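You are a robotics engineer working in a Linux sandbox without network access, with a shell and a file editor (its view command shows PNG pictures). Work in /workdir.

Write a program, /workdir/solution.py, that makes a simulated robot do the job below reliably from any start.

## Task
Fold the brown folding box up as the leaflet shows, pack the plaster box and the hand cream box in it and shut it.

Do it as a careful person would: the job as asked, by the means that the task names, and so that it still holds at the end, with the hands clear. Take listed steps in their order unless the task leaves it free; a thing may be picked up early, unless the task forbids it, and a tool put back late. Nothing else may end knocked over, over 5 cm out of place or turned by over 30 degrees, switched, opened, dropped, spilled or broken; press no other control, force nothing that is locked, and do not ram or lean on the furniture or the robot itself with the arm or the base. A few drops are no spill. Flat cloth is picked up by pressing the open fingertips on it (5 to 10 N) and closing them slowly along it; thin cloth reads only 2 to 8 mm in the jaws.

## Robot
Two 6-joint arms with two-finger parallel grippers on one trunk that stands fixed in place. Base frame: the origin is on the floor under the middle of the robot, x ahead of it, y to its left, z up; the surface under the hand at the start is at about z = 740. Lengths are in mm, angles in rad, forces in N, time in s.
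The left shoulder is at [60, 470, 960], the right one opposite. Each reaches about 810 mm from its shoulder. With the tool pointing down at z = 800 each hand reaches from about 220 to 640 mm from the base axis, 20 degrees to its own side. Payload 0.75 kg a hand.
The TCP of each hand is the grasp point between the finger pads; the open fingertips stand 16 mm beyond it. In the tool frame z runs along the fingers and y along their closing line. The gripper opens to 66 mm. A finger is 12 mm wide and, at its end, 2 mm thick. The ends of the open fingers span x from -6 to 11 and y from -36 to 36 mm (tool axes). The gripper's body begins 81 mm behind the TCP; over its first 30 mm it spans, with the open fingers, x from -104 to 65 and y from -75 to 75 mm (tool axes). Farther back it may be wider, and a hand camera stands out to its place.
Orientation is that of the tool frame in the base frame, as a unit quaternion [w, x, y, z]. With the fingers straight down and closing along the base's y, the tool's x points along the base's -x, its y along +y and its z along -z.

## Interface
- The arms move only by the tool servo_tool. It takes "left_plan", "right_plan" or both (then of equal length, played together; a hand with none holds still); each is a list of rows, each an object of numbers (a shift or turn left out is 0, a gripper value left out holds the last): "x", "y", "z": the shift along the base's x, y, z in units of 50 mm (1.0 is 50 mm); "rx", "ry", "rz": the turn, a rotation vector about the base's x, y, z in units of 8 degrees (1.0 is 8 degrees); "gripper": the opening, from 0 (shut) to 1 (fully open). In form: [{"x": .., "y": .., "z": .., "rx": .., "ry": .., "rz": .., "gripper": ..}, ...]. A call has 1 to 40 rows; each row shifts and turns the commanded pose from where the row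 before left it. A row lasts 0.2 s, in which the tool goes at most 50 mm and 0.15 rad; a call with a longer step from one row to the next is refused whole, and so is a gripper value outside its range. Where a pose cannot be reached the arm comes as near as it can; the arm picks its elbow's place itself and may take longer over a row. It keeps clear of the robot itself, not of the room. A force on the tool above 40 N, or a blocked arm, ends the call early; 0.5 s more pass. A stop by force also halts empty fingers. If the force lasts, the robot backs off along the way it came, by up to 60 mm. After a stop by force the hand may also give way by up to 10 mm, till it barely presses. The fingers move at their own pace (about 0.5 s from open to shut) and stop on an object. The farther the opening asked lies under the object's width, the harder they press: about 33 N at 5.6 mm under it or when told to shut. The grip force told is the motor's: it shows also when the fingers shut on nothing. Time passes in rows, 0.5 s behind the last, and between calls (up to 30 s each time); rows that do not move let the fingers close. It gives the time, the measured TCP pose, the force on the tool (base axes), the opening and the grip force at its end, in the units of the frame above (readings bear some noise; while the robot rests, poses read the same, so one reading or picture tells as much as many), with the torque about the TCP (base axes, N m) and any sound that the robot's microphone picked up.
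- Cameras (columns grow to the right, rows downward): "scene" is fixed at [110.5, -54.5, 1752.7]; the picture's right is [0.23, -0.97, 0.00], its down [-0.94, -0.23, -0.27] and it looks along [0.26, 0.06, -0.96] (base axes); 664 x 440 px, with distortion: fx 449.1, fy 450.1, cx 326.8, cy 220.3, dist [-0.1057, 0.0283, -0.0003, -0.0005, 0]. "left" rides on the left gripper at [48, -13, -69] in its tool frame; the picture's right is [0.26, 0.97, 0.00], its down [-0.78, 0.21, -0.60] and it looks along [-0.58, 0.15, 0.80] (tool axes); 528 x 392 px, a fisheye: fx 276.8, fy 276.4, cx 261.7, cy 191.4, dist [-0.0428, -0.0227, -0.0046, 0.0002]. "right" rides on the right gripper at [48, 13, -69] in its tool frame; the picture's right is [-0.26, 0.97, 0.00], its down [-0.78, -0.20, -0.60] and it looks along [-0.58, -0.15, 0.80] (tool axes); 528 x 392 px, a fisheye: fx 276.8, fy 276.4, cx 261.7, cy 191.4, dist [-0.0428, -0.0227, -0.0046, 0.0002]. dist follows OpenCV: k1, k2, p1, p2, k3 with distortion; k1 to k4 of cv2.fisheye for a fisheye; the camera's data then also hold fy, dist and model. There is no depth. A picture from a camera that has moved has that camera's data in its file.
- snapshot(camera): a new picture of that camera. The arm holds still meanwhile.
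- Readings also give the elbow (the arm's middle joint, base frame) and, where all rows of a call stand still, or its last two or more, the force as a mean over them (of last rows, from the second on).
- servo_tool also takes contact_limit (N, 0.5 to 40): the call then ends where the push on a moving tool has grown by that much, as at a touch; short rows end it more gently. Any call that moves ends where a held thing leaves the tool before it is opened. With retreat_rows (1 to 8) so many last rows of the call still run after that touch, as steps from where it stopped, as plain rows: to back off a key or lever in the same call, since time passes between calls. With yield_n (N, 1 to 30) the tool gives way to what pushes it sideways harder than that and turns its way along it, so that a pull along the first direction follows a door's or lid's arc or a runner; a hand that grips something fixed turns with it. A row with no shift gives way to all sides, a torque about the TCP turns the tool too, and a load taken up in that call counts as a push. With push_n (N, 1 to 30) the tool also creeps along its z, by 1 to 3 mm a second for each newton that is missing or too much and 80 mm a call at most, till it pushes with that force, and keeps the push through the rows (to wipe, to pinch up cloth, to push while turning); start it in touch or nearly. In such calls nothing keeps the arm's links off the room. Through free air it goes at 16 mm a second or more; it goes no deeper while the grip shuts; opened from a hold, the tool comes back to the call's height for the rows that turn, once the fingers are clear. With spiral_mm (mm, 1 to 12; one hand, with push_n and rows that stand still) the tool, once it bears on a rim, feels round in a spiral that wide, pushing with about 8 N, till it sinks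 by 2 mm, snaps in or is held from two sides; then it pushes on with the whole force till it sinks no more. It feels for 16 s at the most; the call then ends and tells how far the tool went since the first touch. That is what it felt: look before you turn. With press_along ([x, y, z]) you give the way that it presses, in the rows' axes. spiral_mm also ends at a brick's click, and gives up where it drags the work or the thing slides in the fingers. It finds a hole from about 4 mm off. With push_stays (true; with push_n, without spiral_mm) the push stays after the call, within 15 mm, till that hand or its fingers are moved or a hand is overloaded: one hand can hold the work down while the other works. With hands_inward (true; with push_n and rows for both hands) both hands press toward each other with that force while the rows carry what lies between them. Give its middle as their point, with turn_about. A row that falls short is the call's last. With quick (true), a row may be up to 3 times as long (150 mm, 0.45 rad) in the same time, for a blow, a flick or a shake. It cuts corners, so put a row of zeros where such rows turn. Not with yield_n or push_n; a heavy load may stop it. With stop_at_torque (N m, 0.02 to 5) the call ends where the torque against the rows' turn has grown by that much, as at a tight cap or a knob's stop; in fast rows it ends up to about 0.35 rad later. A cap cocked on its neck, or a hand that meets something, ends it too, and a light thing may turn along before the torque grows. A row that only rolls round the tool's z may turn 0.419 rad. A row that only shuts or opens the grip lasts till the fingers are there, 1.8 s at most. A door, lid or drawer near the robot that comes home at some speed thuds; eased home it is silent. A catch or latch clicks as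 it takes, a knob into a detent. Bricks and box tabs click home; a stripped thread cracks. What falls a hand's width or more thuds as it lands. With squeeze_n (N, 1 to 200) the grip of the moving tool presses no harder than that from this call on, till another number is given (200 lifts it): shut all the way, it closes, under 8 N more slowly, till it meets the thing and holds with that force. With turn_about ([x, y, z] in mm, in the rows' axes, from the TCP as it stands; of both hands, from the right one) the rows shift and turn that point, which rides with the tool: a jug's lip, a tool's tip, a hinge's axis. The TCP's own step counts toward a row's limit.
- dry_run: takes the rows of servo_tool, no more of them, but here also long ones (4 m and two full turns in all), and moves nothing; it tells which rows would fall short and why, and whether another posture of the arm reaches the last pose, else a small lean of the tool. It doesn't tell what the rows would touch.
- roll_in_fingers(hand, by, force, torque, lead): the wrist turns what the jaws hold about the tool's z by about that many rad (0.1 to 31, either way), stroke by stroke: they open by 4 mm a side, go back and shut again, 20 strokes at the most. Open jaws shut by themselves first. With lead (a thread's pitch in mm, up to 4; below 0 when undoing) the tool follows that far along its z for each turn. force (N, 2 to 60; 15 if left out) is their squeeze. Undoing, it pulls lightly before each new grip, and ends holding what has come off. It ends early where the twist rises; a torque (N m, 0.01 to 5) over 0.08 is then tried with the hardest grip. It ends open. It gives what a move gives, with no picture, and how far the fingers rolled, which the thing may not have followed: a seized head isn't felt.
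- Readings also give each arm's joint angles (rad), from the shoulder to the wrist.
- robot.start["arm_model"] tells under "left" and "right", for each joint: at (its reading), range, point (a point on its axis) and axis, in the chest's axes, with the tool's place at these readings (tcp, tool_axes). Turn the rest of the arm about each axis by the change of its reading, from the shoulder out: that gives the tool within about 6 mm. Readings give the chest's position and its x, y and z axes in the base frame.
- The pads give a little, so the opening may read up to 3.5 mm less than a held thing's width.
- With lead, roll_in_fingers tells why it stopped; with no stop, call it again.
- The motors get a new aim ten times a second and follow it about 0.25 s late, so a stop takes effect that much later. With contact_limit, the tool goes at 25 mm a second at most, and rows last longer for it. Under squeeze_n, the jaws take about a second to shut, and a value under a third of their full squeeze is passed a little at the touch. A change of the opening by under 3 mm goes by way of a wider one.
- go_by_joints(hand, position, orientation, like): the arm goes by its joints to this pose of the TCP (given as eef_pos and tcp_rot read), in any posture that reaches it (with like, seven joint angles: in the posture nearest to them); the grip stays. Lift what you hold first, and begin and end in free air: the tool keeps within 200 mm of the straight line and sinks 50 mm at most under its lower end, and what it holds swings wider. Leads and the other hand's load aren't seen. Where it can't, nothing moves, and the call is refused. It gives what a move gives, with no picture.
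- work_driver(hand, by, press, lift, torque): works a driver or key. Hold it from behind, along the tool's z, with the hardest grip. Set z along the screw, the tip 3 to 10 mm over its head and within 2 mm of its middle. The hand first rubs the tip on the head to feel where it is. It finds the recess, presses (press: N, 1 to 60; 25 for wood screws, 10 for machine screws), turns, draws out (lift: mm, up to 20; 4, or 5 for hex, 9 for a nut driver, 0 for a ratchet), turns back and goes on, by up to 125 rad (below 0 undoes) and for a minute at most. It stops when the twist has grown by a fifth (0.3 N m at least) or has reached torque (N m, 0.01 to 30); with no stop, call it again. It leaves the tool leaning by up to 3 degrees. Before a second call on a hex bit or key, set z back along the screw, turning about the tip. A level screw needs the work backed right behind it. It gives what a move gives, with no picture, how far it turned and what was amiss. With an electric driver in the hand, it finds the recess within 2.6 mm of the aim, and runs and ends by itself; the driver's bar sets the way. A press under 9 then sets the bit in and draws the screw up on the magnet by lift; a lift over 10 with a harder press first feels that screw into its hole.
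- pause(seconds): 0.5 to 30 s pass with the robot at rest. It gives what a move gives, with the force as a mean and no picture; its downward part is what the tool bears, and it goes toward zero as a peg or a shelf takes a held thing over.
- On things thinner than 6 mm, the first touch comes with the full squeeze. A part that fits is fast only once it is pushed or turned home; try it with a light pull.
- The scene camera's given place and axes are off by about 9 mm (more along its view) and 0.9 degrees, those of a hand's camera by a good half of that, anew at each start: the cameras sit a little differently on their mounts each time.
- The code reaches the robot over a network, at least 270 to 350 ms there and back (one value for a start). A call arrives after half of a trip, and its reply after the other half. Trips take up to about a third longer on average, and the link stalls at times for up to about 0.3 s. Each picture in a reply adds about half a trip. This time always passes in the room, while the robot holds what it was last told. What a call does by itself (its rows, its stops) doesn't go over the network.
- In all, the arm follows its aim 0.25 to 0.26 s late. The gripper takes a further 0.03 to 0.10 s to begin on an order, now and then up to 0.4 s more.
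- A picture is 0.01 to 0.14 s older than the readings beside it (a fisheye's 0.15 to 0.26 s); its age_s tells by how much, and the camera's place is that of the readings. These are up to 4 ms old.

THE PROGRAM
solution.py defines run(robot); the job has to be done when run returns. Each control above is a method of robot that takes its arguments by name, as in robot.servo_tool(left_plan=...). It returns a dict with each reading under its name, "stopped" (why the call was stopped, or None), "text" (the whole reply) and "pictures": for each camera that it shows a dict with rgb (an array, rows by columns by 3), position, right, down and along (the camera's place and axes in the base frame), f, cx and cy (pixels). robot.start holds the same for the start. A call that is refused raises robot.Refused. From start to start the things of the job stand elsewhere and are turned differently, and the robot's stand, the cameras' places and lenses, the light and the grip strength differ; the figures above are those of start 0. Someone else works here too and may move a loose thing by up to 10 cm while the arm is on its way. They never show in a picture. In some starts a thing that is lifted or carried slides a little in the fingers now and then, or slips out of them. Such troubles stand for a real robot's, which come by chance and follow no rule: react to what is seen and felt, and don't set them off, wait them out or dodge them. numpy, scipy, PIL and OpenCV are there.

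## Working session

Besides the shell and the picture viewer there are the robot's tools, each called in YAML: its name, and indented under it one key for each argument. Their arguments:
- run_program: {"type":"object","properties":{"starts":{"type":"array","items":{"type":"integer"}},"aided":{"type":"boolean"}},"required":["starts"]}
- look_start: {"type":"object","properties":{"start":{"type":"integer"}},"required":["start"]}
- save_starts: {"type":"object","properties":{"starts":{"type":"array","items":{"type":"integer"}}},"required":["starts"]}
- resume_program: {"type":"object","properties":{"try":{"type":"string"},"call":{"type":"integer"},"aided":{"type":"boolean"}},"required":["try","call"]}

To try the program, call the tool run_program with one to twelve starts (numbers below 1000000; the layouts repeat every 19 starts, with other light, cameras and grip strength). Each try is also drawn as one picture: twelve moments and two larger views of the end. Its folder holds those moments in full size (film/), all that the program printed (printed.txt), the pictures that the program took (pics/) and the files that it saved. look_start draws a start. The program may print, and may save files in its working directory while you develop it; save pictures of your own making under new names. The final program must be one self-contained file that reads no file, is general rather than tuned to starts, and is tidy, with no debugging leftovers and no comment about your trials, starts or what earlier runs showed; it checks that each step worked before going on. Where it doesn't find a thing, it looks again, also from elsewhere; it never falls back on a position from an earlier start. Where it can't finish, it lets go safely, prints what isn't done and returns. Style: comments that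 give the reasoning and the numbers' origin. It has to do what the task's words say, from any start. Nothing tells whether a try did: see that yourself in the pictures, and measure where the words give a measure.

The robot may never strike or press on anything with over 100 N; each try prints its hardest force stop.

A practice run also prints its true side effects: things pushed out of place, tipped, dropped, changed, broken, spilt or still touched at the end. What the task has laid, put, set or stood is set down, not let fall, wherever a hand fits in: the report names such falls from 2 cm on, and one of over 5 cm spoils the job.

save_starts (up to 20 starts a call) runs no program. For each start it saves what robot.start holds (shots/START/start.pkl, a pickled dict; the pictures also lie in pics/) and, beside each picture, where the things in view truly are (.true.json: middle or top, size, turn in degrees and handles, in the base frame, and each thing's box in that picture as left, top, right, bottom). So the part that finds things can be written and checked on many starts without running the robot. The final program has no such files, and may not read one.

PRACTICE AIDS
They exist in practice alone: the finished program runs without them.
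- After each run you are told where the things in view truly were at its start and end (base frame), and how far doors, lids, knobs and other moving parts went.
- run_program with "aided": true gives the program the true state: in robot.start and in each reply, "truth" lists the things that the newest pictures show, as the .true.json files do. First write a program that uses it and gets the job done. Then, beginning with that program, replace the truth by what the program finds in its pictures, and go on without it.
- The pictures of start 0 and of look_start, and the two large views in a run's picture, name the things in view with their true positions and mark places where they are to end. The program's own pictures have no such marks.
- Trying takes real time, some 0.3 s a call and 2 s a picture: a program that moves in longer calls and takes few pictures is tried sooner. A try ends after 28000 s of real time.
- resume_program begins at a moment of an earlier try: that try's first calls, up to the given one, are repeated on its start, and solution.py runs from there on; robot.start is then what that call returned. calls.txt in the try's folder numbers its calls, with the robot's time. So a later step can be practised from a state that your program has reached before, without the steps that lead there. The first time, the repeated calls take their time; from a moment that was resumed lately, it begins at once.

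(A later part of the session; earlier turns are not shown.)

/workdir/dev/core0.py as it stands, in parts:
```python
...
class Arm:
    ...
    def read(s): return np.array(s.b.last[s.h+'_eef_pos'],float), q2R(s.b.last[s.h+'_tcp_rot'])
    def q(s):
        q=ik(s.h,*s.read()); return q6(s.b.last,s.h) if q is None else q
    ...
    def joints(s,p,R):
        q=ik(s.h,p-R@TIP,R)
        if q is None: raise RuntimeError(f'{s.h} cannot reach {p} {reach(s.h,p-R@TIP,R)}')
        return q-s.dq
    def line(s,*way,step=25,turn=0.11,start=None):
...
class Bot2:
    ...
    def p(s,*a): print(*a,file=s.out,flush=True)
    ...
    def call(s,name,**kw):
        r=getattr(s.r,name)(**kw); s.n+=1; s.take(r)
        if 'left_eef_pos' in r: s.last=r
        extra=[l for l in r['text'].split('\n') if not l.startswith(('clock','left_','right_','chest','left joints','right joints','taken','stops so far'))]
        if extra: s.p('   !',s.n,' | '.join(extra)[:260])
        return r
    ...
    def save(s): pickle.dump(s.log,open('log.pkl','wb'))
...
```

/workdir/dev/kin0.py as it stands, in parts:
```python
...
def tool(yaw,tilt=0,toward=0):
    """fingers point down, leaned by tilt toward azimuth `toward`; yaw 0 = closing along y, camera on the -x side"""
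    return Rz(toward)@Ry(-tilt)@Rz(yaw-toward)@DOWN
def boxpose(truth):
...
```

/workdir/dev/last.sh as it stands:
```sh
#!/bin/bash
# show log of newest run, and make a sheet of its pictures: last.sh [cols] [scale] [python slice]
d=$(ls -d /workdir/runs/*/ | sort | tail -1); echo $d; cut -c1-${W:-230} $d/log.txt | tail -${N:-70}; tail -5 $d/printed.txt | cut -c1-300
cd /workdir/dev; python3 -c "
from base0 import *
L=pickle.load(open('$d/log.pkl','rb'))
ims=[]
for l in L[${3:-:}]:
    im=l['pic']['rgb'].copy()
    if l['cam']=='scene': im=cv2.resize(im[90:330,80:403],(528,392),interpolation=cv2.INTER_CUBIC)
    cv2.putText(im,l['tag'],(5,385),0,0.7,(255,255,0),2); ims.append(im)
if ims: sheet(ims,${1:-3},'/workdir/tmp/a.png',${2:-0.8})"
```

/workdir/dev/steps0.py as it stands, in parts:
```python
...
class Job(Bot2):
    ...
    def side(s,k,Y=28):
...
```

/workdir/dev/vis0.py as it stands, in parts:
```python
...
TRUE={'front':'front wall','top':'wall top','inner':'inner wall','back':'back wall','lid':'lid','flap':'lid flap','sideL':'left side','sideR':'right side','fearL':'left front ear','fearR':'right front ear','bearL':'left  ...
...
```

```bash
cd /workdir; cat > solution.py <<'E'
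import sys; sys.path.insert(0,'/workdir/dev')
from steps0 import *
def run(robot):
    s=Job(robot); L,R=s.L,s.R; D=[]
    s.run(L.line(([490,60,800],tool(90,15,-90))),R.line(([380,-220,800],tool(-90,15,90))))
    seq=[(3,1)]*12+[(-3,1)]*12+[(36,1),(-36,1),(36,12),(-36,12),(36,36),(-36,36),(36,3),(-36,3)]
    cmd={h:a.cmd for h,a in s.arms.items()}
    for dz,n in [(0,1)]+seq:
        s.call('servo_tool',left_plan=[{'z':dz/50/n}]*n,right_plan=[{'z':dz/50/n}]*n); o=[]
        for h,a in s.arms.items():
            cmd[h]=(cmd[h][0]+[0,0,dz],cmd[h][1]); q=a.q(); p,_,pts,ax=fk(h,q,True)
            tau=np.cross(ax,p-pts)@s.last[h+'_contact_force']/1000+ax@s.last[h+'_ft_torque']
            o.append(f"{a.read()[0]-cmd[h][0]} e{np.array2string(np.degrees(ik(h,*cmd[h])-q)[[1,2,4]],precision=2)} t{tau[[1,2]]}")
        s.p(dz,n,*o)
    s.save()
E
```

```text
(no output)
```

run_program:
  starts: [9]

```text
start 9: the program ran to its end; ended at 58 s after 34 calls; force stops 0; side effects: none; picture: runs/021_start9/film.png
truly, at the start (base frame, mm): brown folding box middle [422.0, 66.0, 741.0], turned 4.0 degrees; plaster box middle [495.0, -320.0, 751.0], turned -171.0 degrees; brown folding box inside top [422.0, 68.0, 743.0], turned 4.0 degrees; hand cream box middle [576.0, -211.0, 753.0], turned 147.0 degrees; brown folding box inner wall middle [432.0, -96.0, 741.0], turned to -0.0 degrees (shut 90.0, open 0.0); brown folding box left side middle [309.0, 59.0, 741.0], turned to -0.0 degrees (shut 90.0, open 0.0); brown folding box left back ear middle [302.0, 161.0, 741.0], turned to 0.0 degrees (shut 90.0, open 0.0); brown folding box wall top middle [430.0, -67.0, 741.0], turned to -0.0 degrees (shut 90.0, open 0.0); brown folding box back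 wall middle [415.0, 169.0, 741.0], turned to -0.0 degrees (shut 90.0, open 0.0); brown folding box left front ear middle [316.0, -44.0, 741.0], turned to -0.0 degrees (shut 90.0, open 0.0); brown folding box front wall middle [428.0, -37.0, 741.0], turned to -0.0 degrees (shut 90.0, open 0.0); brown folding box left lid wing middle [307.0, 263.0, 741.0], turned to 0.0 degrees (shut 90.0, open 0.0); yellow-taped parcel middle [388.0, -435.0, 761.0], turned -93.0 degrees; brown folding box lid middle [409.0, 267.0, 741.0], turned to 0.0 degrees (shut 90.0, open 0.0); brown folding box right side middle [535.0, 73.0, 741.0], turned to -0.0 degrees (shut 90.0, open 0.0); brown folding box right back ear middle [528.0, 175.0, 741.0], turned to 0.0 degrees (shut 90.0, open 0.0)
truly, at the end (base frame, mm): brown folding box middle [422.0, 66.0, 741.0], turned 4.0 degrees; plaster box middle [495.0, -320.0, 751.0], turned -171.0 degrees; brown folding box inside top [422.0, 68.0, 743.0], turned 4.0 degrees; hand cream box middle [576.0, -211.0, 753.0], turned 147.0 degrees; brown folding box right side middle [535.0, 73.0, 741.0], turned to -0.0 degrees (shut 90.0, open 0.0); brown folding box right front ear middle [541.0, -29.0, 741.0], turned to -0.0 degrees (shut 90.0, open 0.0); brown folding box right back ear middle [528.0, 175.0, 741.0], turned to 0.0 degrees (shut 90.0, open 0.0); brown folding box front wall middle [428.0, -37.0, 741.0], turned to -0.0 degrees (shut 90.0, open 0.0); brown folding box back wall middle [415.0, 169.0, 741.0], turned to -0.0 degrees (shut 90.0, open 0.0); brown folding box inner wall middle [432.0, -96.0, 741.0], turned to -0.0 degrees (shut 90.0, open 0.0); brown folding box wall top middle [430.0, -67.0, 741.0], turned to -0.0 degrees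 (shut 90.0, open 0.0); brown folding box left side middle [309.0, 59.0, 741.0], turned to -0.0 degrees (shut 90.0, open 0.0); brown folding box left front ear middle [316.0, -44.0, 741.0], turned to -0.0 degrees (shut 90.0, open 0.0); yellow-taped parcel middle [388.0, -435.0, 761.0], turned -93.0 degrees; brown folding box left back ear middle [302.0, 161.0, 741.0], turned to 0.0 degrees (shut 90.0, open 0.0); brown folding box right lid wing middle [511.0, 277.0, 741.0], turned to 0.0 degrees (shut 90.0, open 0.0)
truly, parts that move: brown folding box inner wall turns from 90 (shut) to 0 (open) degrees: -0 at the start, -0 to -0 on the way, -0 at the end; brown folding box left side turns from 90 (shut) to 0 (open) degrees: -0 at the start, -0 to -0 on the way, -0 at the end; brown folding box left back ear turns from 90 (shut) to 0 (open) degrees: 0 at the start, 0 to 0 on the way, 0 at the end; brown folding box wall top turns from 90 (shut) to 0 (open) degrees: -0 at the start, -0 to -0 on the way, -0 at the end; brown folding box back wall turns from 90 (shut) to 0 (open) degrees: -0 at the start, -0 to -0 on the way, -0 at the end; brown folding box left front ear turns from 90 (shut) to 0 (open) degrees: -0 at the start, -0 to -0 on the way, -0 at the end; brown folding box front wall turns from 90 (shut) to 0 (open) degrees: -0 at the start, -0 to -0 on the way, -0 at the end; brown folding box left lid wing turns from 90 (shut) to 0 (open) degrees: 0 at the start, 0 to 0 on the way, 0 at the end
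```

```bash
cd /workdir; dev/last.sh 3 0.7 -4:
```

```text
/workdir/runs/021_start9/
0 1 [ 0.6 -1.8  7.9] e[ 0.76  0.05 -0.14] t[-0.  1.] [2.9 2.8 7.7] e[1.03 0.14 0.06] t[-0.4 -0.5]
3 1 [-0.3 -1.3  4.8] e[ 0.48  0.01 -0.17] t[0.4 1. ] [2.4 2.5 4.4] e[0.56 0.1  0.33] t[0.2 0.2]
3 1 [-0.9 -1.   2.2] e[ 0.15  0.16 -0.33] t[0.6 1. ] [1.  1.7 1.4] e[ 0.21 -0.05  0.45] t[-0.   0.2]
3 1 [-1.2 -0.7  0.5] e[-0.07  0.27 -0.45] t[0.5 0.8] [ 0.2  0.4 -1.7] e[-0.25 -0.01  0.33] t[0.4 0.3]
3 1 [-1.6 -0.4 -2.1] e[-0.26  0.13 -0.26] t[0.4 0.3] [-1.  -0.6 -4.8] e[-0.61 -0.18  0.5 ] t[ 0.4 -0.3]
3 1 [-2.2  0.2 -4.8] e[-0.46 -0.02 -0.17] t[0.4 0.3] [-1.8 -1.3 -7.7] e[-1.01 -0.22  0.55] t[0.8 0.5]
3 1 [-2.3 -0.1 -6. ] e[-0.67  0.16 -0.25] t[0.7 0.7] [-2.6 -1.6 -8.3] e[-1.06 -0.28  0.46] t[0.4 0. ]
3 1 [-2.7  0.3 -8.7] e[-0.91  0.11 -0.17] t[0.5 0.5] [-2.1 -1.4 -7.6] e[-0.98 -0.24  0.44] t[ 0.5 -0. ]
3 1 [ -3.3   1.3 -11.4] e[-1.21  0.2  -0.43] t[1.  0.9] [-2.6 -1.7 -8.5] e[-1.06 -0.33  0.51] t[0.7 0.4]
3 1 [ -3.7   1.4 -13.6] e[-1.27 -0.12 -0.05] t[ 0.1 -0.3] [-2.4 -1.5 -8. ] e[-1.   -0.33  0.49] t[0.7 0.5]
3 1 [ -3.8   1.7 -16. ] e[-1.48 -0.2   0.09] t[0.3 0. ] [-2.3 -1.5 -7.7] e[-0.95 -0.33  0.46] t[1.  0.6]
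3 1 [ -3.6   1.3 -16.6] e[-1.63 -0.03  0.06] t[0.8 0.4] [-2.4 -1.6 -7.5] e[-0.9  -0.36  0.44] t[0.9 0.7]
3 1 [ -3.5   1.2 -15.5] e[-1.47 -0.14  0.11] t[0.9 0.2] [-2.5 -1.7 -8.3] e[-0.97 -0.45  0.59] t[0.7 0.6]
-3 1 [ -3.1   1.  -11.8] e[-1.22  0.11 -0.26] t[-0.4 -1.2] [-2.1 -1.4 -4.4] e[-0.55 -0.15 -0.1 ] t[1.  0.9]
-3 1 [-2.6  0.6 -8.4] e[-0.93  0.23 -0.4 ] t[-0.1 -0.5] [-0.4 -0.7 -0.9] e[-0.14  0.03 -0.17] t[-0.  -0.5]
-3 1 [-1.4 -0.  -5.8] e[-0.69  0.22 -0.18] t[-0.9 -1.5] [1.3 0.4 2.1] e[ 0.22  0.14 -0.06] t[-0.  -0.1]
-3 1 [-1.1 -0.  -3.6] e[-0.61  0.5  -0.55] t[-0.5 -1. ] [2.4 1.  5.4] e[ 0.68  0.18 -0.08] t[-0.8 -0.7]
-3 1 [-1.   0.2 -1.8] e[-0.16 -0.04 -0.11] t[-0.4 -1. ] [3.7 1.5 7.8] e[ 0.96  0.3  -0.11] t[-0.5 -0.6]
-3 1 [-0.3 -0.7  1.2] e[-0.04  0.3  -0.35] t[-0.4 -0.7] [3.9 1.8 7.9] e[1.   0.26 0.04] t[-0.5 -0.2]
-3 1 [ 0.1 -0.6  3.1] e[ 0.26  0.09 -0.17] t[-0.5 -0.8] [3.9 1.7 8.1] e[1.04 0.24 0.01] t[-0.8 -0.8]
-3 1 [ 0.3 -0.8  5.6] e[ 0.48  0.14 -0.33] t[-0.4 -0.2] [3.6 1.4 8.1] e[1.11 0.12 0.06] t[-0.3 -0.3]
-3 1 [ 1.2 -1.6  8.4] e[ 0.7   0.26 -0.29] t[-0.4 -0.5] [4.1 1.6 8. ] e[1.04 0.22 0.04] t[-0.5 -0.4]
-3 1 [ 1.1 -1.4  9.2] e[ 0.81  0.19 -0.36] t[-0.7 -0.5] [4.3 1.6 8.1] e[1.04 0.25 0.01] t[-0.7 -0.5]
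-3 1 [ 1.5 -1.6 11.8] e[ 1.11  0.1  -0.33] t[-0.1  0.2] [4.4 1.8 8.2] e[ 1.03  0.3  -0.03] t[-0.7 -0.5]
-3 1 [ 1.6 -1.9 12.5] e[ 1.2   0.07 -0.28] t[-0.9 -0.6] [4.5 1.6 8.1] e[ 1.03  0.27 -0.02] t[-0.6 -0.7]
36 1 [ -4.    2.1 -17.2] e[-1.46 -0.49  0.3 ] t[0.8 0.4] [-1.7 -1.9 -9.5] e[-1.18 -0.38  0.77] t[ 0.3 -0.2]
-36 1 [ 1.8 -1.6 12.9] e[ 1.22  0.09 -0.36] t[-0.5 -0.5] [4.3 1.5 8.5] e[ 1.12  0.22 -0.04] t[-0.3 -0.2]
36 12 [ -3.3   1.8 -14.9] e[-1.46 -0.04 -0.13] t[0.7 0.3] [-2.1 -2.1 -8. ] e[-0.95 -0.4   0.52] t[0.4 0.1]
-36 12 [ 2.  -1.7 11.9] e[ 1.1   0.12 -0.26] t[-0.2 -0.1] [4.1 1.5 8.3] e[1.11 0.18 0.01] t[-0.5 -0.5]
36 36 [ -3.3   2.1 -16.3] e[-1.61 -0.01 -0.13] t[ 0.3 -0.1] [-2.3 -2.1 -8.2] e[-0.95 -0.45  0.57] t[0.7 0.6]
-36 36 [ 1.8 -1.5 12.4] e[ 1.23 -0.01 -0.22] t[-0.5 -0.2] [4.3 1.7 8.5] e[ 1.03  0.37 -0.27] t[-0.6 -0.3]
36 3 [ -2.8   1.6 -15. ] e[-1.52  0.04 -0.06] t[0.5 0.4] [-2.3 -2.  -8.5] e[-0.99 -0.45  0.61] t[0.5 0.6]
-36 3 [ 2.1 -1.8 13.3] e[ 1.19  0.24 -0.43] t[-0.8 -0.8] [4.3 1.2 8.5] e[ 1.07  0.3  -0.24] t[-0.4 -0.2]
```

```bash
cd /workdir; cat > solution.py <<'E'
import sys; sys.path.insert(0,'/workdir/dev')
from steps0 import *
def run(robot):
    s=Job(robot); L,R=s.L,s.R; D=[]
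    s.run(L.line(([400,200,900],tool(90,15,-90))),R.line(([380,-220,900],tool(-90,15,90))))
    cmd={h:a.cmd for h,a in s.arms.items()}; rng=np.random.default_rng(0); K=('x','y','z','rx','ry','rz')
    def do(rows):
        rows=[np.r_[r,np.zeros(6-len(r))] for r in rows]; P=[dict(zip(K,map(float,np.r_[r[:3]/50,r[3:]/8]))) for r in rows]
        s.call('servo_tool',left_plan=P,right_plan=P)
        for h in cmd:
            for r in rows: cmd[h]=(cmd[h][0]+r[:3],rv(np.radians(r[3:]))@cmd[h][1])
    def err(): return np.array([np.degrees(ik(h,*cmd[h])-a.q()) for h,a in s.arms.items()])
    def check(tag):
        v=np.array([10,10,15,2,2,2.]); do([v]*3); a=err(); do([-v]*3); b=err(); s.p(tag,*[np.array2string(x,precision=2) for x in (a+b)/2],np.array2string((b-a)[:,1]/2,precision=2))
    check('0');check('0')
    for i in range(3): do([[.2,0,0]]*39+[[-7.8,0,0]]); check('small')
    for i in range(3): r=rng.normal(size=(15,3))*5; do(list(r)+[-r.sum(0)/3]*3); check('rand xyz')
    for i in range(3): r=np.c_[np.zeros((15,3)),rng.normal(size=(15,3))*2]; do(list(r)+list(-r[::-1])); check('rand rot')
    for i in range(3): do([[0,0,0,0,0,6]]*15); do([[0,0,0,0,0,-6]]*15); check('big rot')
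    for i in range(3): do([[25,0,0]]*6); do([[-25,0,0]]*6); check('big x')
    for i in range(3):
        for j in range(6): do([[0,0,0]])
        check('zeros')
    for i in range(3):
        for j in range(6): s.call('servo_tool',left_plan=[{'x':.1},{'x':-.1}])
        check('left only')
    s.save()
E
```

```text
(no output)
```

run_program:
  starts: [2]
  aided: true

```text
start 2: the program ran to its end; ended at 207 s after 104 calls; force stops 0; side effects: none; picture: runs/022_start2/film.png
truly, at the start (base frame, mm): brown folding box middle [440.0, -8.0, 741.0], turned 11.0 degrees; plaster box middle [527.0, -322.0, 751.0], turned 170.0 degrees; brown folding box inside top [440.0, -6.0, 743.0], turned 11.0 degrees; hand cream box middle [338.0, -326.0, 753.0], turned 142.0 degrees; brown folding box left back ear middle [309.0, 70.0, 741.0], turned to 0.0 degrees (shut 90.0, open 0.0); brown folding box left side middle [329.0, -30.0, 741.0], turned to -0.0 degrees (shut 90.0, open 0.0); brown folding box back wall middle [420.0, 94.0, 741.0], turned to -0.0 degrees (shut 90.0, open 0.0); brown folding box left lid wing middle [299.0, 172.0, 741.0], turned to 0.0 degrees (shut 90.0, open 0.0); brown folding box lid middle [400.0, 190.0, 741.0], turned to 0.0 degrees (shut 90.0, open 0.0); brown folding box left front ear middle [350.0, -131.0, 741.0], turned to -0.0 degrees (shut 90.0, open 0.0); brown folding box front wall middle [461.0, -109.0, 741.0], turned to -0.0 degrees (shut 90.0, open 0.0); brown folding box right back ear middle [531.0, 115.0, 741.0], turned to 0.0 degrees (shut 90.0, open 0.0); brown folding box right side middle [551.0, 15.0, 741.0], turned to -0.0 degrees (shut 90.0, open 0.0); brown folding box wall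 top middle [467.0, -138.0, 741.0], turned to -0.0 degrees (shut 90.0, open 0.0); brown folding box right lid wing middle [500.0, 213.0, 741.0], turned to 0.0 degrees (shut 90.0, open 0.0); brown folding box inner wall middle [473.0, -167.0, 741.0], turned to -0.0 degrees (shut 90.0, open 0.0)
truly, at the end (base frame, mm): brown folding box middle [440.0, -8.0, 741.0], turned 11.0 degrees; plaster box middle [527.0, -322.0, 751.0], turned 170.0 degrees; brown folding box inside top [440.0, -6.0, 743.0], turned 11.0 degrees; hand cream box middle [338.0, -326.0, 753.0], turned 142.0 degrees; brown folding box lid middle [400.0, 190.0, 741.0], turned to 0.0 degrees (shut 90.0, open 0.0); brown folding box left front ear middle [350.0, -131.0, 741.0], turned to -0.0 degrees (shut 90.0, open 0.0); brown folding box inner wall middle [473.0, -167.0, 741.0], turned to -0.0 degrees (shut 90.0, open 0.0); brown folding box lid flap middle [382.0, 281.0, 741.0], turned to 0.0 degrees (shut 90.0, open 0.0); brown folding box wall top middle [467.0, -138.0, 741.0], turned to -0.0 degrees (shut 90.0, open 0.0); brown folding box right lid wing middle [500.0, 213.0, 741.0], turned to 0.0 degrees (shut 90.0, open 0.0); brown folding box front wall middle [461.0, -109.0, 741.0], turned to -0.0 degrees (shut 90.0, open 0.0); brown folding box left lid wing middle [299.0, 172.0, 741.0], turned to 0.0 degrees (shut 90.0, open 0.0); brown folding box back wall middle [420.0, 94.0, 741.0], turned to -0.0 degrees (shut 90.0, open 0.0); brown folding box right back ear middle [531.0, 115.0, 741.0], turned to 0.0 degrees (shut 90.0, open 0.0); brown folding box left back ear middle [309.0, 70.0, 741.0], turned to 0.0 degrees (shut 90.0, open 0.0); brown folding box left side middle [329.0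, -30.0, 741.0], turned to -0.0 degrees (shut 90.0, open 0.0)
truly, parts that move: brown folding box left back ear turns from 90 (shut) to 0 (open) degrees: 0 at the start, 0 to 0 on the way, 0 at the end; brown folding box left side turns from 90 (shut) to 0 (open) degrees: -0 at the start, -0 to -0 on the way, -0 at the end; brown folding box back wall turns from 90 (shut) to 0 (open) degrees: -0 at the start, -0 to -0 on the way, -0 at the end; brown folding box left lid wing turns from 90 (shut) to 0 (open) degrees: 0 at the start, 0 to 0 on the way, 0 at the end; brown folding box lid turns from 90 (shut) to 0 (open) degrees: 0 at the start, 0 to 0 on the way, 0 at the end; brown folding box left front ear turns from 90 (shut) to 0 (open) degrees: -0 at the start, -0 to -0 on the way, -0 at the end; brown folding box front wall turns from 90 (shut) to 0 (open) degrees: -0 at the start, -0 to -0 on the way, -0 at the end; brown folding box right back ear turns from 90 (shut) to 0 (open) degrees: 0 at the start, 0 to 0 on the way, 0 at the end
```

```bash
cd /workdir; dev/last.sh 3 0.7 -4:
```

```text
/workdir/runs/022_start2/
0 [ 0.02 -0.06 -0.1  -0.05  0.34  0.09] [ 0.17 -0.12  0.03 -0.17  0.35  0.05] [-1.01 -0.82]
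0 [ 0.08 -0.11  0.12  0.01  0.19 -0.01] [-0.11  0.06 -0.22 -0.08  0.71 -0.15] [-1.09 -0.87]
small [ 0.03  0.06 -0.12  0.13  0.28  0.06] [ 0.04 -0.23  0.   -0.3   0.45  0.16] [-0.92 -0.89]
small [-0.05 -0.29 -0.17 -0.1   0.65 -0.03] [ 0.12 -0.15  0.06 -0.25  0.4  -0.11] [-1.25 -0.97]
small [-0.27 -0.22  0.06  0.13  0.36 -0.5 ] [ 0.09 -0.11 -0.06 -0.22  0.53  0.07] [-0.97 -0.93]
rand xyz [-0.2  -0.21  0.23  0.21  0.17 -0.3 ] [ 0.12 -0.4   0.44 -0.21  0.32  0.2 ] [-1.14 -0.93]
rand xyz [ 0.09 -0.   -0.23 -0.02  0.54  0.03] [-0.   -0.48  0.26 -0.23  0.48 -0.09] [-0.86 -0.98]
rand xyz [-0.05 -0.18 -0.09 -0.    0.49  0.01] [-0.07 -0.23 -0.05 -0.04  0.45 -0.23] [-1.21 -0.96]
rand rot [-0.19 -0.07 -0.25  0.13  0.41 -0.12] [ 0.09 -0.29  0.21 -0.11  0.51  0.04] [-1.02 -0.81]
rand rot [-0.12 -0.19  0.28  0.15  0.08 -0.42] [ 0.01 -0.29  0.04 -0.2   0.54  0.06] [-0.96 -0.9 ]
rand rot [-0.14 -0.19  0.3   0.29  0.1  -0.45] [ 0.26 -0.04  0.09 -0.3   0.19  0.19] [-1.1  -0.99]
   ! 33 left hand out of reach, approached as far as the arm can: row 8 (row 8: joint 6 at its end (1 is at the shoulder); short by 2.0 mm and 0.052 rad)
big rot [  1.79  -8.95  12.25  -2.41 -16.95  44.27] [ -3.18   3.15  -4.41   7.43   7.74 -48.05] [-0.57 -1.34]
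big rot [  1.75  -9.12  12.77  -2.35 -17.29  43.99] [ -3.36   3.04  -4.43   7.39   7.9  -48.13] [-0.74 -1.53]
big rot [  1.7   -8.89  12.27  -2.3  -16.93  44.21] [ -3.29   3.06  -4.27   7.4    7.66 -48.32] [-0.55 -1.53]
big x [  1.8   -8.97  12.34  -2.26 -16.96  44.06] [ -3.13   2.98  -4.07   7.37   7.51 -48.11] [-0.92 -1.42]
big x [  1.78  -8.78  12.24  -2.29 -16.85  44.15] [ -3.2    3.06  -4.11   7.31   7.34 -48.05] [-0.58 -1.51]
big x [  1.8   -8.86  12.21  -2.49 -16.88  44.38] [ -3.07   2.95  -4.32   7.12   7.78 -47.63] [-0.7  -1.49]
zeros [  1.77  -9.1   12.61  -2.39 -17.13  44.17] [ -3.15   3.23  -4.42   7.14   7.56 -47.82] [-0.65 -1.37]
zeros [  1.78  -9.08  12.54  -2.25 -17.    44.27] [ -3.17   3.26  -4.31   7.31   7.53 -47.92] [-0.6  -1.33]
zeros [  1.82  -9.23  12.82  -2.29 -17.23  44.16] [ -3.2    3.28  -4.61   7.24   7.7  -48.05] [-0.72 -1.37]
left only [  1.77  -8.89  12.28  -2.38 -17.04  44.28] [ -3.12   3.2   -4.58   7.31   7.67 -47.61] [-0.72 -1.39]
left only [  1.74  -8.9   12.5   -2.32 -17.15  44.07] [ -3.29   3.4   -4.82   7.25   7.94 -47.91] [-0.56 -1.56]
left only [  1.76  -9.06  12.66  -2.26 -17.21  44.15] [ -3.12   3.01  -4.28   7.2    7.65 -47.93] [-0.7  -1.43]
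```

```bash
cd /workdir
cat dev/t3.py dev/t2.py
```

```text
from vis0 import *
from scipy.optimize import least_squares
D=pickle.load(open('../tmp/fits.pkl','rb'))
def grav(h,q):
    p,R,pts,ax=fk(h,q,True)
    ms=[((pts[1]+pts[2])/2*0.7+0.3*pts[2],0.8,2),(pts[2]*0.6+pts[3]*0.4,0.75,3),(pts[3]+R[:,2]*85-R[:,0]*15,0.75,6)]
    return np.array([sum(ax[j]@np.cross(c-pts[j],[0,0,-9.81e-3*m]) for c,m,n in ms if j<n) for j in range(6)])
for key in (('004_start9','left'),('004_start9','right')):
    h=key[1]; data=D[key]
    pre=[]
    for l,f in data:
        q=q6(l['read'],h); p,R=fk(h,q); c=l['pic']
        pr=np.array(l['read'][h+'_eef_pos']); Rr=q2R(l['read'][h+'_tcp_rot'])
        pre.append((q,R.T@(c['position']-p),R.T@camR(c),grav(h,q),f))
    print(np.mean([x[1] for x in pre],0),np.std([x[1] for x in pre],0))
    def res(x,mode):
        out=[]
        for q,t,Rm,g,f in pre:
            dq=x[:6]+(mode>0)*x[12:18]*np.tanh(g/0.03)+(mode>1)*x[18:24]*g
            p,R=fk(h,q+np.radians(dq))
            if mode>2: B=rv(np.radians(x[27:30])); p=shoulder(h)+B@(p-shoulder(h))+x[24:27]; R=B@R
            Rc=R@rv(np.radians(x[9:12]))@Rm; pc=p+R@(t+x[6:9])
            tip=Rm.T@(np.array([0,0,100])-t)
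            out.append(np.r_[pc+Rc@tip-f['pos']-f['R']@tip,3*np.degrees(logR(Rc@f['R'].T))])
        return np.array(out)
    sig=np.r_[[2]*6,[4]*3,[.5]*3,[.5]*6,[.5]*6,[3]*3,[.5]*3]
    for mode in range(4):
        s=least_squares(lambda x:np.r_[res(x,mode).ravel(),x/sig],np.zeros(30),loss='soft_l1')
        r=res(s.x,mode)
        with np.printoptions(precision=2): print(h,mode,'rms',np.sqrt((r**2).mean(0)),'\n  off',s.x[:6],'cam',s.x[6:12],'\n  bl',s.x[12:18],'sag',s.x[18:24],s.x[24:])
from vis0 import *
import sys
out={};acc={}
for run in ('004_start9','004_start2'):
    L=pickle.load(open(f'../runs/{run}/log.pkl','rb')); c0,R0=boxpose(L[0]['truth']); ims=[]
    if run[-1]=='2': L=L[:32]
    for i,l in enumerate(L):
        c=l['pic']; f=fitcam(c,c0,R0)
        if f is None or (abs(f['r'])<1).sum()<90 or np.median(abs(f['r']))>0.45: continue
        print(run[-1],i,l['cam'][0],len(f['r']),'%.2f'%np.median(abs(f['r'])),f['pos']-c['position'],np.degrees(logR(f['R']@camR(c).T)))
        for j,r,s in zip(f['idx'],f['r'],f['sc']):
            if s>0.9: k,e=FS[3][j]; acc.setdefault((k.rstrip('LR'),e),[]).append(-r/s)
        c.pop('F'); out.setdefault((run,l['cam']),[]).append((l,f))
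print({k:round(float(np.median(v)),1) for k,v in sorted(acc.items())})
pickle.dump(out,open('../tmp/fits.pkl','wb'))
```

```bash
mkdir -p /workdir/src; cd /workdir/src; cat > a_geometry.py <<'E'
"""Fold the brown box as the leaflet shows, pack the two goods in it and shut it.

Lengths are in mm and forces in N. Joint angles are in rad, all other angles in degrees.
"""
import itertools
from collections import namedtuple

import cv2
import numpy as np
from scipy.optimize import least_squares
from scipy.spatial.transform import Rotation

TABLE = 740.0


class Trouble(Exception):
    """A step did not go as planned."""


class OutOfReach(Trouble):
    """A pose lies beyond what an arm can do."""


# ---------------------------------------------------------------- geometry

def sind(a):
    return np.sin(np.radians(a))


def cosd(a):
    return np.cos(np.radians(a))


def unit(v):
    return np.asarray(v, float) / (np.linalg.norm(v, axis=-1, keepdims=True) + 1e-9)


def turn(vector):
    return cv2.Rodrigues(np.asarray(vector, float))[0]


def turn_vector(matrix):
    return Rotation.from_matrix(matrix).as_rotvec()


def rot_x(a):
    return turn([np.radians(a), 0, 0])


def rot_y(a):
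    return turn([0, np.radians(a), 0])


def rot_z(a):
    return turn([0, 0, np.radians(a)])


def tool(yaw, lean=0, toward=0):
    """Fingers down, then leaned so that they point toward the azimuth given.

    At yaw 0 they close along y and the camera is on the -x side.
    """
    return rot_z(toward) @ rot_y(-lean) @ rot_z(yaw - toward) @ np.diag([-1.0, 1, -1])
E
cat > b_arm.py <<'E'
from a_geometry import *
# ---------------------------------------------------------------- arms

# Link lengths and joint ranges as robot.start["arm_model"] gives them.
UPPER_ARM = np.array([59.55, 0, 300])
FOREARM = 300.0
HAND = 199.7
JOINT_LOW = np.array([-3.05, -1.81, 0.04, -3.05, -1.83, -3.05])
JOINT_HIGH = np.array([3.05, 1.22, 3.10, 3.05, 2.19, 3.05])
TIP = np.array([0, 0, 16.0])
JAW = 66.0
# How far the joints give under load, in N mm per rad.
STIFFNESS = np.array([180, 240, 240, 30, 150, 10]) * 1000.0

# A point of a path: place between the fingertips, tool axes, opening, force to exert.
Point = namedtuple("Point", "place axes opening force", defaults=(None,) * 4)


class Arm:
    """One arm, commanded by where its fingertips truly are.

    The readings are off by an offset in each joint, which calibration finds. Friction makes a
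    joint trail its command by a band of play, so the command is made to lead by that band.
    """

    def __init__(self, name, reading):
        self.name = name
        self.side = 1 if name == "left" else -1
        self.shoulder = np.array([60, 470 * self.side, 960.0])
        self.offsets = np.zeros(6)
        self.mount_error = np.zeros(6)
        self.reading = reading
        self.opening = min(self.width(), JAW)
        # Learned as it moves: each joint's error of command, and the shoulder's extra play.
        self.bias = np.zeros(7)
        self.doubt = np.diag([0] * 6 + [0.15 ** 2])
        self.restart()

    def restart(self):
        """Take the measured pose for the commanded one, as at the start or after a stop."""
        self.command = self.read_pose()
        self.goal = Point(*self.pose(), self.opening, np.zeros(3))
        self.lead = np.zeros(6)
        self.bias[:6] = 0
        self.doubt = np.diag([np.radians(0.7) ** 2] * 6 + [self.doubt[6, 6]])

    def forward(self, q):
        """The TCP, the tool's axes, and a point on and the direction of each joint's axis."""
        spin = -self.side
        waist = turn([0, 0, spin * q[0]])
        upper = waist @ turn([0, q[1], 0])
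        fore = upper @ turn([0, q[2], 0])
        rolled = fore @ turn([0, 0, spin * q[3]])
        axes = rolled @ turn([0, q[4], 0]) @ turn([0, 0, spin * q[5]])
        elbow = self.shoulder + upper @ UPPER_ARM
        wrist = elbow + fore[:, 2] * FOREARM
        pivots = np.array([self.shoulder, self.shoulder, elbow, wrist, wrist, wrist])
        lines = np.array([spin * waist[:, 2], waist[:, 1], waist[:, 1],
                          spin * fore[:, 2], rolled[:, 1], spin * axes[:, 2]])
        return wrist + axes[:, 2] * HAND, axes, pivots, lines

    def inverse(self, tcp, axes):
        """Joint angles, elbow up, for a pose of the TCP."""
        wrist = tcp - axes[:, 2] * HAND - self.shoulder
        d, a, b = np.linalg.norm(wrist), np.linalg.norm(UPPER_ARM), FOREARM
        d = min(d, a + b - 0.01)
        azimuth = np.arctan2(wrist[1], wrist[0])
        polar = np.arctan2(np.hypot(wrist[0], wrist[1]), wrist[2])
        upper = (polar - np.arccos((a * a + d * d - b * b) / (2 * a * d))
                 - np.arctan2(UPPER_ARM[0], UPPER_ARM[2]))
        fore = polar + np.arccos((b * b + d * d - a * a) / (2 * b * d))
        m = (turn([0, 0, azimuth]) @ turn([0, fore, 0])).T @ axes
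        spin = -self.side
        return np.array([spin * azimuth, upper, fore - upper, spin * np.arctan2(m[1, 2], m[0, 2]),
                         np.arccos(m[2, 2]), spin * np.arctan2(m[2, 1], -m[2, 0])])

    def read_pose(self):
        w, x, y, z = self.reading[self.name + "_tcp_rot"]
        return (np.array(self.reading[self.name + "_eef_pos"], float),
                Rotation.from_quat([x, y, z, w]).as_matrix())

    def read_joints(self):
        return self.inverse(*self.read_pose())

    def width(self):
        return self.reading[self.name + "_width"]

    def force(self):
        return np.array(self.reading[self.name + "_contact_force"], float)

    def pose(self):
        tcp, axes = self.forward(self.read_joints() + self.offsets)[:2]
        return tcp + axes @ TIP, axes

    def joints_for(self, point):
        """What the joints have to read for the fingertips to be at this point."""
        q = self.inverse(point.place - point.axes @ TIP, point.axes)
        # Under 0.45 rad the elbow is so nearly straight that the arm cannot be steered.
        if q[2] < 0.45 or np.any(q - self.offsets < JOINT_LOW + 0.02) \
                or np.any(q - self.offsets > JOINT_HIGH - 0.02):
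            raise OutOfReach(f"the {self.name} hand cannot reach {point.place.round()}")
        return q - self.offsets

    def path(self, *points, step=30):
        """One point for each row along straight lines. What a point leaves out stays as it is."""
        last, out = self.goal, []
        for point in points:
            point = Point(*(old if new is None else new for old, new in zip(last, point)))
            q0, q1 = self.joints_for(last), self.joints_for(point)
            swing = turn_vector(point.axes @ last.axes.T)
            # The shortest turn may lead the wrist past its stop, so long ones go by the joints.
            by_joints = abs(q1[5] - q0[5]) > 1.2
            angle = np.abs(q1 - q0)[[0, 3, 4, 5]].sum() if by_joints else np.linalg.norm(swing)
            count = int(np.ceil(max(np.linalg.norm(point.place - last.place) / step, angle / 0.11,
                                    np.linalg.norm(point.force - last.force) / 4, 1)))
            for t in np.arange(1, count + 1) / count:
                axes = (self.forward(q0 + (q1 - q0) * t + self.offsets)[1] if by_joints
                        else turn(swing * t) @ last.axes)
                between = Point(*(old + (new - old) * t for old, new in zip(last, point)))
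                out.append(between._replace(axes=axes))
            last = point
        return out

    def give(self, q, force):
        """How far the joints bend when the fingertips exert this force."""
        tcp, axes, pivots, lines = self.forward(q)
        return np.cross(lines, tcp + axes @ TIP - pivots) @ force / STIFFNESS

    def play(self, q):
        """Half the friction band. The shoulder's grows with the weight that it holds out."""
        out = np.linalg.norm((self.forward(q)[2][3] - self.shoulder)[:2])
        return np.radians([0.145, 0.3 + 0.0018 * out, 0.25, 0.09, 0.165, 0.2])

    def rows(self, path):
        """The rows of servo_tool for a path."""
        def solve(point):
            q = self.inverse(point.place - point.axes @ TIP, point.axes) - self.offsets
            return q, self.give(q, point.force)

        before, bent_before = solve(self.goal)
        self.expected, self.slid = self.read_joints(), np.zeros(6)
        rows = []
        for point in path:
            q, bent = solve(point)
            play = self.play(q)
            # The lead crosses the band within the first millimetre or two of a new direction.
            self.lead = np.clip(self.lead + 12 * (q - before) + 3 * (bent - bent_before),
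                                -play, play)
            before, bent_before = q, bent
            band = play * (1 + self.bias[6] * np.eye(6)[1])
            aim = q + bent + self.lead * band / play
            slide = np.clip(self.expected, aim - band, aim + band) - self.expected
            self.slid = np.where(slide * self.slid < 0, 0, self.slid) + slide
            self.expected += slide
            tcp, axes = self.forward(aim + self.bias[:6])[:2]
            shift, swing = tcp - self.command[0], turn_vector(axes @ self.command[1].T)
            shift *= 49.5 / max(49.5, np.linalg.norm(shift))
            swing *= 0.148 / max(0.148, np.linalg.norm(swing))
            self.command = (self.command[0] + shift, turn(swing) @ self.command[1])
            row = dict(zip(("x", "y", "z", "rx", "ry", "rz"),
                           np.r_[shift / 50, np.degrees(swing) / 8].tolist()))
            if abs(point.opening - self.opening) > 1e-6:
                self.opening = point.opening
                row["gripper"] = float(np.clip(point.opening / JAW, 0, 1))
            rows.append(row)
        self.goal = path[-1]
        return rows

    def learn(self):
        """After a move through free air, put the joints' misses down to bias (Kalman update)."""
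        q = self.read_joints()
        moved = np.abs(self.slid) > np.radians(0.5)
        effect = np.c_[np.eye(6), np.eye(6)[1] * np.sign(self.slid) * self.play(q)][moved]
        self.doubt += np.diag([np.radians(0.02) ** 2] * 6 + [0.005 ** 2])
        noise = np.radians(0.2) ** 2 * np.eye(moved.sum())
        gain = self.doubt @ effect.T @ np.linalg.inv(effect @ self.doubt @ effect.T + noise)
        self.bias += gain @ (self.expected - q)[moved]
        self.doubt -= gain @ effect @ self.doubt


class Body:
    """Both arms and the calls that move them."""

    def __init__(self, robot):
        self.robot = robot
        reading = robot.pause(seconds=0.5)
        self.left, self.right = Arm("left", reading), Arm("right", reading)
        self.arms = (self.left, self.right)
        self.heard = ""

    def call(self, name, **arguments):
        try:
            reply = getattr(self.robot, name)(**arguments)
        except self.robot.Refused as refusal:
            for arm in self.arms:
                arm.restart()
            raise Trouble(f"a call was refused: {refusal}")
        if "left_eef_pos" in reply:
            self.left.reading = self.right.reading = reply
        self.heard += reply["text"]
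        return reply

    def wait(self, seconds):
        self.call("pause", seconds=seconds)

    def follow(self, paths, touching=False):
        """Play a path for one arm or for both. A stop of any kind is a Trouble."""
        length = max(len(path) for path in paths.values())
        for first in range(0, length, 40):
            plans = {arm.name + "_plan":
                     arm.rows((path + path[-1:] * (length - len(path)))[first:first + 40])
                     for arm, path in paths.items()}
            reply = self.call("servo_tool", **plans)
            if reply["stopped"] or "out of reach" in reply["text"]:
                for arm in self.arms:
                    if arm in paths or arm.name in (reply["stopped"] or ""):
                        arm.restart()
                raise Trouble(reply["stopped"] or "a move fell short")
            if not touching:
                for arm in paths:
                    arm.learn()

    def move(self, arm, *points, step=30):
        self.follow({arm: arm.path(*points, step=step)})

    def push(self, arm, *points, step=4):
        """A slow move in touch with something."""
        self.follow({arm: arm.path(*points, step=step)}, touching=True)
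E
cd ../dev; cat > harness.py <<'E'
"""dev wrapper: logs calls, keeps truth, saves pictures and resumable states"""
import sys,pickle,io,traceback; sys.path[:0]=['/workdir/src','/workdir/dev']
import numpy as np
from kin0 import boxpose
from vis0 import TRUE
np.set_printoptions(precision=1,suppress=True,linewidth=200)
class Spy:
    def __init__(s,robot,n=0): s.r=robot; s.start=robot.start; s.Refused=robot.Refused; s.n=n; s.out=open('log.txt','w'); s.log=[]; s.truth={}; s.tag=''; s.last={}; s.states={}
    def p(s,*a): print(s.n,*a,file=s.out,flush=True)
    def __getattr__(s,name):
        if name.startswith('__'): raise AttributeError(name)
        def f(**kw):
            s.n+=1; r=getattr(s.r,name)(**kw); s.truth={t['name'].replace('brown folding ',''):t for t in r.get('truth') or []}
            if 'left_eef_pos' in r: s.last={k:v for k,v in r.items() if k not in('pictures','truth')}
            extra=[l for l in r['text'].split('\n') if not l.startswith(('clock','left_','right_','chest','left joints','right joints','taken','stops so far'))]
            if extra: s.p('   !',' | '.join(extra)[:200])
            if name=='snapshot': s.log.append(dict(n=s.n,cam=kw['camera'],tag=f'{s.n} {s.tag}',pic=dict(r['pictures'][kw['camera']]),truth=r.get('truth'),read=s.last))
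            return r
        return f
    def angles(s,m=0.4): return {k:s.truth['box '+v]['now'] for k,v in TRUE.items() if 'box '+v in s.truth and abs(s.truth['box '+v]['now'])>m}
    def save(s): pickle.dump(s.log,open('log.pkl','wb'))
    def mark(s,job,name):
        f=io.BytesIO(); P=pickle.Pickler(f); P.persistent_id=lambda o:'spy' if o is s else None; P.dump(job); open(f'state{s.n}.pkl','wb').write(f.getvalue()); s.p('MARK',name); s.tag=name
    def load(s,run,n):
        U=pickle.Unpickler(open(f'/workdir/runs/{run}/state{n}.pkl','rb')); U.persistent_load=lambda i:s; s.n=n; return U.load()
    def guard(s,fn):
        try: fn()
        except Exception as e: s.p('EXC',repr(e),[f'{t.name}:{t.lineno}' for t in traceback.extract_tb(e.__traceback__)][1:])
        finally: s.save()
E
cat > ../solution.py <<'E'
import sys; sys.path.insert(0,'/workdir/dev')
from harness import *
from b_arm import *
def run(robot):
    s=Spy(robot); s.guard(lambda:main(s))
def main(s):
    b=Body(s); L,R=b.arms; s.snapshot(camera='scene'); c0,R0=boxpose(s.truth); c0[2]=740
    L.offsets=np.radians([1.08,0.97,-1.09,-3.42,0.95,0.22]); R.offsets=np.radians([-0.7,-0.82,0.75,2.86,-0.53,1.66]); L.restart(); R.restart()
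    c0=np.array([384,20,740.]); T=[]
    for a in (R,L):
        k=a.side; o=L if a is R else R
        b.move(o,Point(np.array([330,380*o.side,1000.]),tool(0)))
        for (x,y,z),yaw,lean,ry in (((-40,80,200),0,0,0),((0,0,120),90,15,0),((80,40,60),90,20,8),((-80,40,60),90,15,-8),((0,40,100),-90,5,0),((0,180,150),-90,30,0),((-30,120,130),0,35,0),((0,30,50),-90,15,0),((0,60,100),40,0,-15)):
            b.move(a,Point(c0+[x,k*y,z],rot_y(ry)@tool(k*yaw,lean,-90*k),66),Point(),Point()); s.snapshot(camera=a.name)
        for (x,y),yaw,lean,ry in (((0,40),90,0,0),((80,60),90,15,0),((-60,60),90,15,0),((0,60),0,0,0),((0,60),-90,0,0),((0,60),-90,20,0),((0,60),0,25,0)):
            Q=rot_y(ry)@tool(k*yaw,lean,-90*k); b.move(a,Point(c0+[x,k*y,40],Q,0),Point(c0+[x,k*y,14])); out=[]
            for z in (8,4,0,-4,-8):
                b.push(a,Point(c0+[x,k*y,z])); out.append((a.read_joints(),a.force()))
            T.append((a.name,(x,y,yaw,lean),out)); b.move(a,Point(c0+[x,k*y,40])); s.p(a.name,a.pose()[0]-a.goal.place,np.degrees(a.bias[:6]),round(a.bias[6],2))
        b.move(a,Point(c0+[0,k*100,200],None,66))
    pickle.dump(T,open('touch.pkl','wb'))
E
```

```text
(no output)
```

run_program:
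  starts: [9]
  aided: true

```text
start 9: the program ran to its end; ended at 239 s after 140 calls; force stops 0; side effects: none; picture: runs/023_start9/film.png
truly, at the start (base frame, mm): brown folding box middle [422.0, 66.0, 741.0], turned 4.0 degrees; plaster box middle [495.0, -320.0, 751.0], turned -171.0 degrees; brown folding box inside top [422.0, 68.0, 743.0], turned 4.0 degrees; hand cream box middle [576.0, -211.0, 753.0], turned 147.0 degrees; brown folding box inner wall middle [432.0, -96.0, 741.0], turned to -0.0 degrees (shut 90.0, open 0.0); brown folding box left side middle [309.0, 59.0, 741.0], turned to -0.0 degrees (shut 90.0, open 0.0); brown folding box left back ear middle [302.0, 161.0, 741.0], turned to 0.0 degrees (shut 90.0, open 0.0); brown folding box wall top middle [430.0, -67.0, 741.0], turned to -0.0 degrees (shut 90.0, open 0.0); brown folding box back wall middle [415.0, 169.0, 741.0], turned to -0.0 degrees (shut 90.0, open 0.0); brown folding box left front ear middle [316.0, -44.0, 741.0], turned to -0.0 degrees (shut 90.0, open 0.0); brown folding box front wall middle [428.0, -37.0, 741.0], turned to -0.0 degrees (shut 90.0, open 0.0); brown folding box left lid wing middle [307.0, 263.0, 741.0], turned to 0.0 degrees (shut 90.0, open 0.0); yellow-taped parcel middle [388.0, -435.0, 761.0], turned -93.0 degrees; brown folding box lid middle [409.0, 267.0, 741.0], turned to 0.0 degrees (shut 90.0, open 0.0); brown folding box right side middle [535.0, 73.0, 741.0], turned to -0.0 degrees (shut 90.0, open 0.0); brown folding box right back ear middle [528.0, 175.0, 741.0], turned to 0.0 degrees (shut 90.0, open 0.0)
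truly, at the end (base frame, mm): brown folding box middle [459.0, 74.0, 742.0], turned 5.0 degrees; plaster box middle [495.0, -320.0, 751.0], turned -171.0 degrees; brown folding box inside top [459.0, 76.0, 743.0], turned 5.0 degrees; hand cream box middle [576.0, -211.0, 753.0], turned 147.0 degrees; brown folding box left back ear middle [338.0, 167.0, 742.0], turned to 0.1 degrees (shut 90.0, open 0.0); brown folding box left side middle [346.0, 65.0, 742.0], turned to 0.1 degrees (shut 90.0, open 0.0); brown folding box back wall middle [451.0, 177.0, 742.0], turned to -0.0 degrees (shut 90.0, open 0.0); brown folding box left lid wing middle [341.0, 269.0, 742.0], turned to 0.0 degrees (shut 90.0, open 0.0); brown folding box lid middle [443.0, 274.0, 741.0], turned to 0.0 degrees (shut 90.0, open 0.0); brown folding box left front ear middle [355.0, -38.0, 742.0], turned to 0.1 degrees (shut 90.0, open 0.0); brown folding box front wall middle [468.0, -29.0, 742.0], turned to 0.0 degrees (shut 90.0, open 0.0); yellow-taped parcel middle [388.0, -435.0, 761.0], turned -93.0 degrees; brown folding box right back ear middle [563.0, 185.0, 742.0], turned to 0.1 degrees (shut 90.0, open 0.0); brown folding box right side middle [572.0, 83.0, 742.0], turned to 0.2 degrees (shut 90.0, open 0.0); brown folding box wall top middle [470.0, -59.0, 742.0], turned to 0.8 degrees (shut 90.0, open 0.0); orange-taped parcel middle [388.0, -528.0, 766.0], turned -87.0 degrees
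truly, parts that move: brown folding box inner wall turns from 90 (shut) to 0 (open) degrees: -0 at the start, -0 to -0 on the way, 0 at the end; brown folding box left side turns from 90 (shut) to 0 (open) degrees: -0 at the start, -0.1 to 0.1 on the way, 0.1 at the end; brown folding box left back ear turns from 90 (shut) to 0 (open) degrees: 0 at the start, 0 to 0.1 on the way, 0.1 at the end; brown folding box wall top turns from 90 (shut) to 0 (open) degrees: -0 at the start, -0 to 0.8 on the way, 0.8 at the end; brown folding box back wall turns from 90 (shut) to 0 (open) degrees: -0 at the start, -0.1 to 0.1 on the way, -0 at the end; brown folding box left front ear turns from 90 (shut) to 0 (open) degrees: -0 at the start, -0.1 to 0.1 on the way, 0.1 at the end; brown folding box front wall turns from 90 (shut) to 0 (open) degrees: -0 at the start, -0.1 to 0.1 on the way, 0 at the end; brown folding box left lid wing turns from 90 (shut) to 0 (open) degrees: 0 at the start, 0 to 0 on the way, 0 at the end
```

```bash
cd /workdir; dev/last.sh 4 0.6 1:
```

```text
/workdir/runs/023_start9/
28 right [-1.2 -0.7 -2.5] [-0.  -0.8 -0.1  0.4 -1.  -0.3] -0.07
35 right [-0.8 -1.6 -3.2] [-0.1 -0.8 -0.1  0.6 -0.9 -0.5] -0.03
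42 right [-1.  -1.2  1.6] [-0.1 -0.7 -0.1  0.9 -1.  -0.9] -0.04
49 right [-1.8 -0.  -2.2] [-0.1 -0.5 -0.3  0.8 -0.5 -0.8] -0.03
56 right [-2.2 -0.1 -2.7] [-0.1 -0.5 -0.4  0.6 -0.6 -0.4] -0.01
63 right [0.9 0.9 1.4] [-0.  -0.5 -0.4  0.2 -0.7 -0.1] -0.0
70 right [ 1.9 -0.8  0.4] [-0.  -0.4 -0.7  0.  -0.4 -0. ] 0.01
97 left [-1.3  1.2 -4.4] [-0.1 -0.2  0.   0.7 -1.1 -0.8] -0.11
104 left [-0.   1.9 -3.5] [-0.1 -0.2  0.   0.9 -1.  -1.1] -0.08
111 left [0.5 1.9 1.8] [-0.2 -0.1  0.1  1.4 -1.1 -1.6] -0.08
118 left [-5.  -0.1 -3.6] [-0.2 -0.  -0.2  1.1 -0.7 -1.3] -0.07
125 left [-3.7 -0.3 -4. ] [-0.2 -0.1 -0.2  0.6 -0.9 -0.9] -0.05
132 left [ 1.3  1.7 -0.4] [-0.1 -0.2 -0.2  0.4 -1.2 -0.6] -0.02
139 left [3.5 1.3 1. ] [-0.  -0.  -0.5  0.1 -0.9 -0.3] -0.02
```

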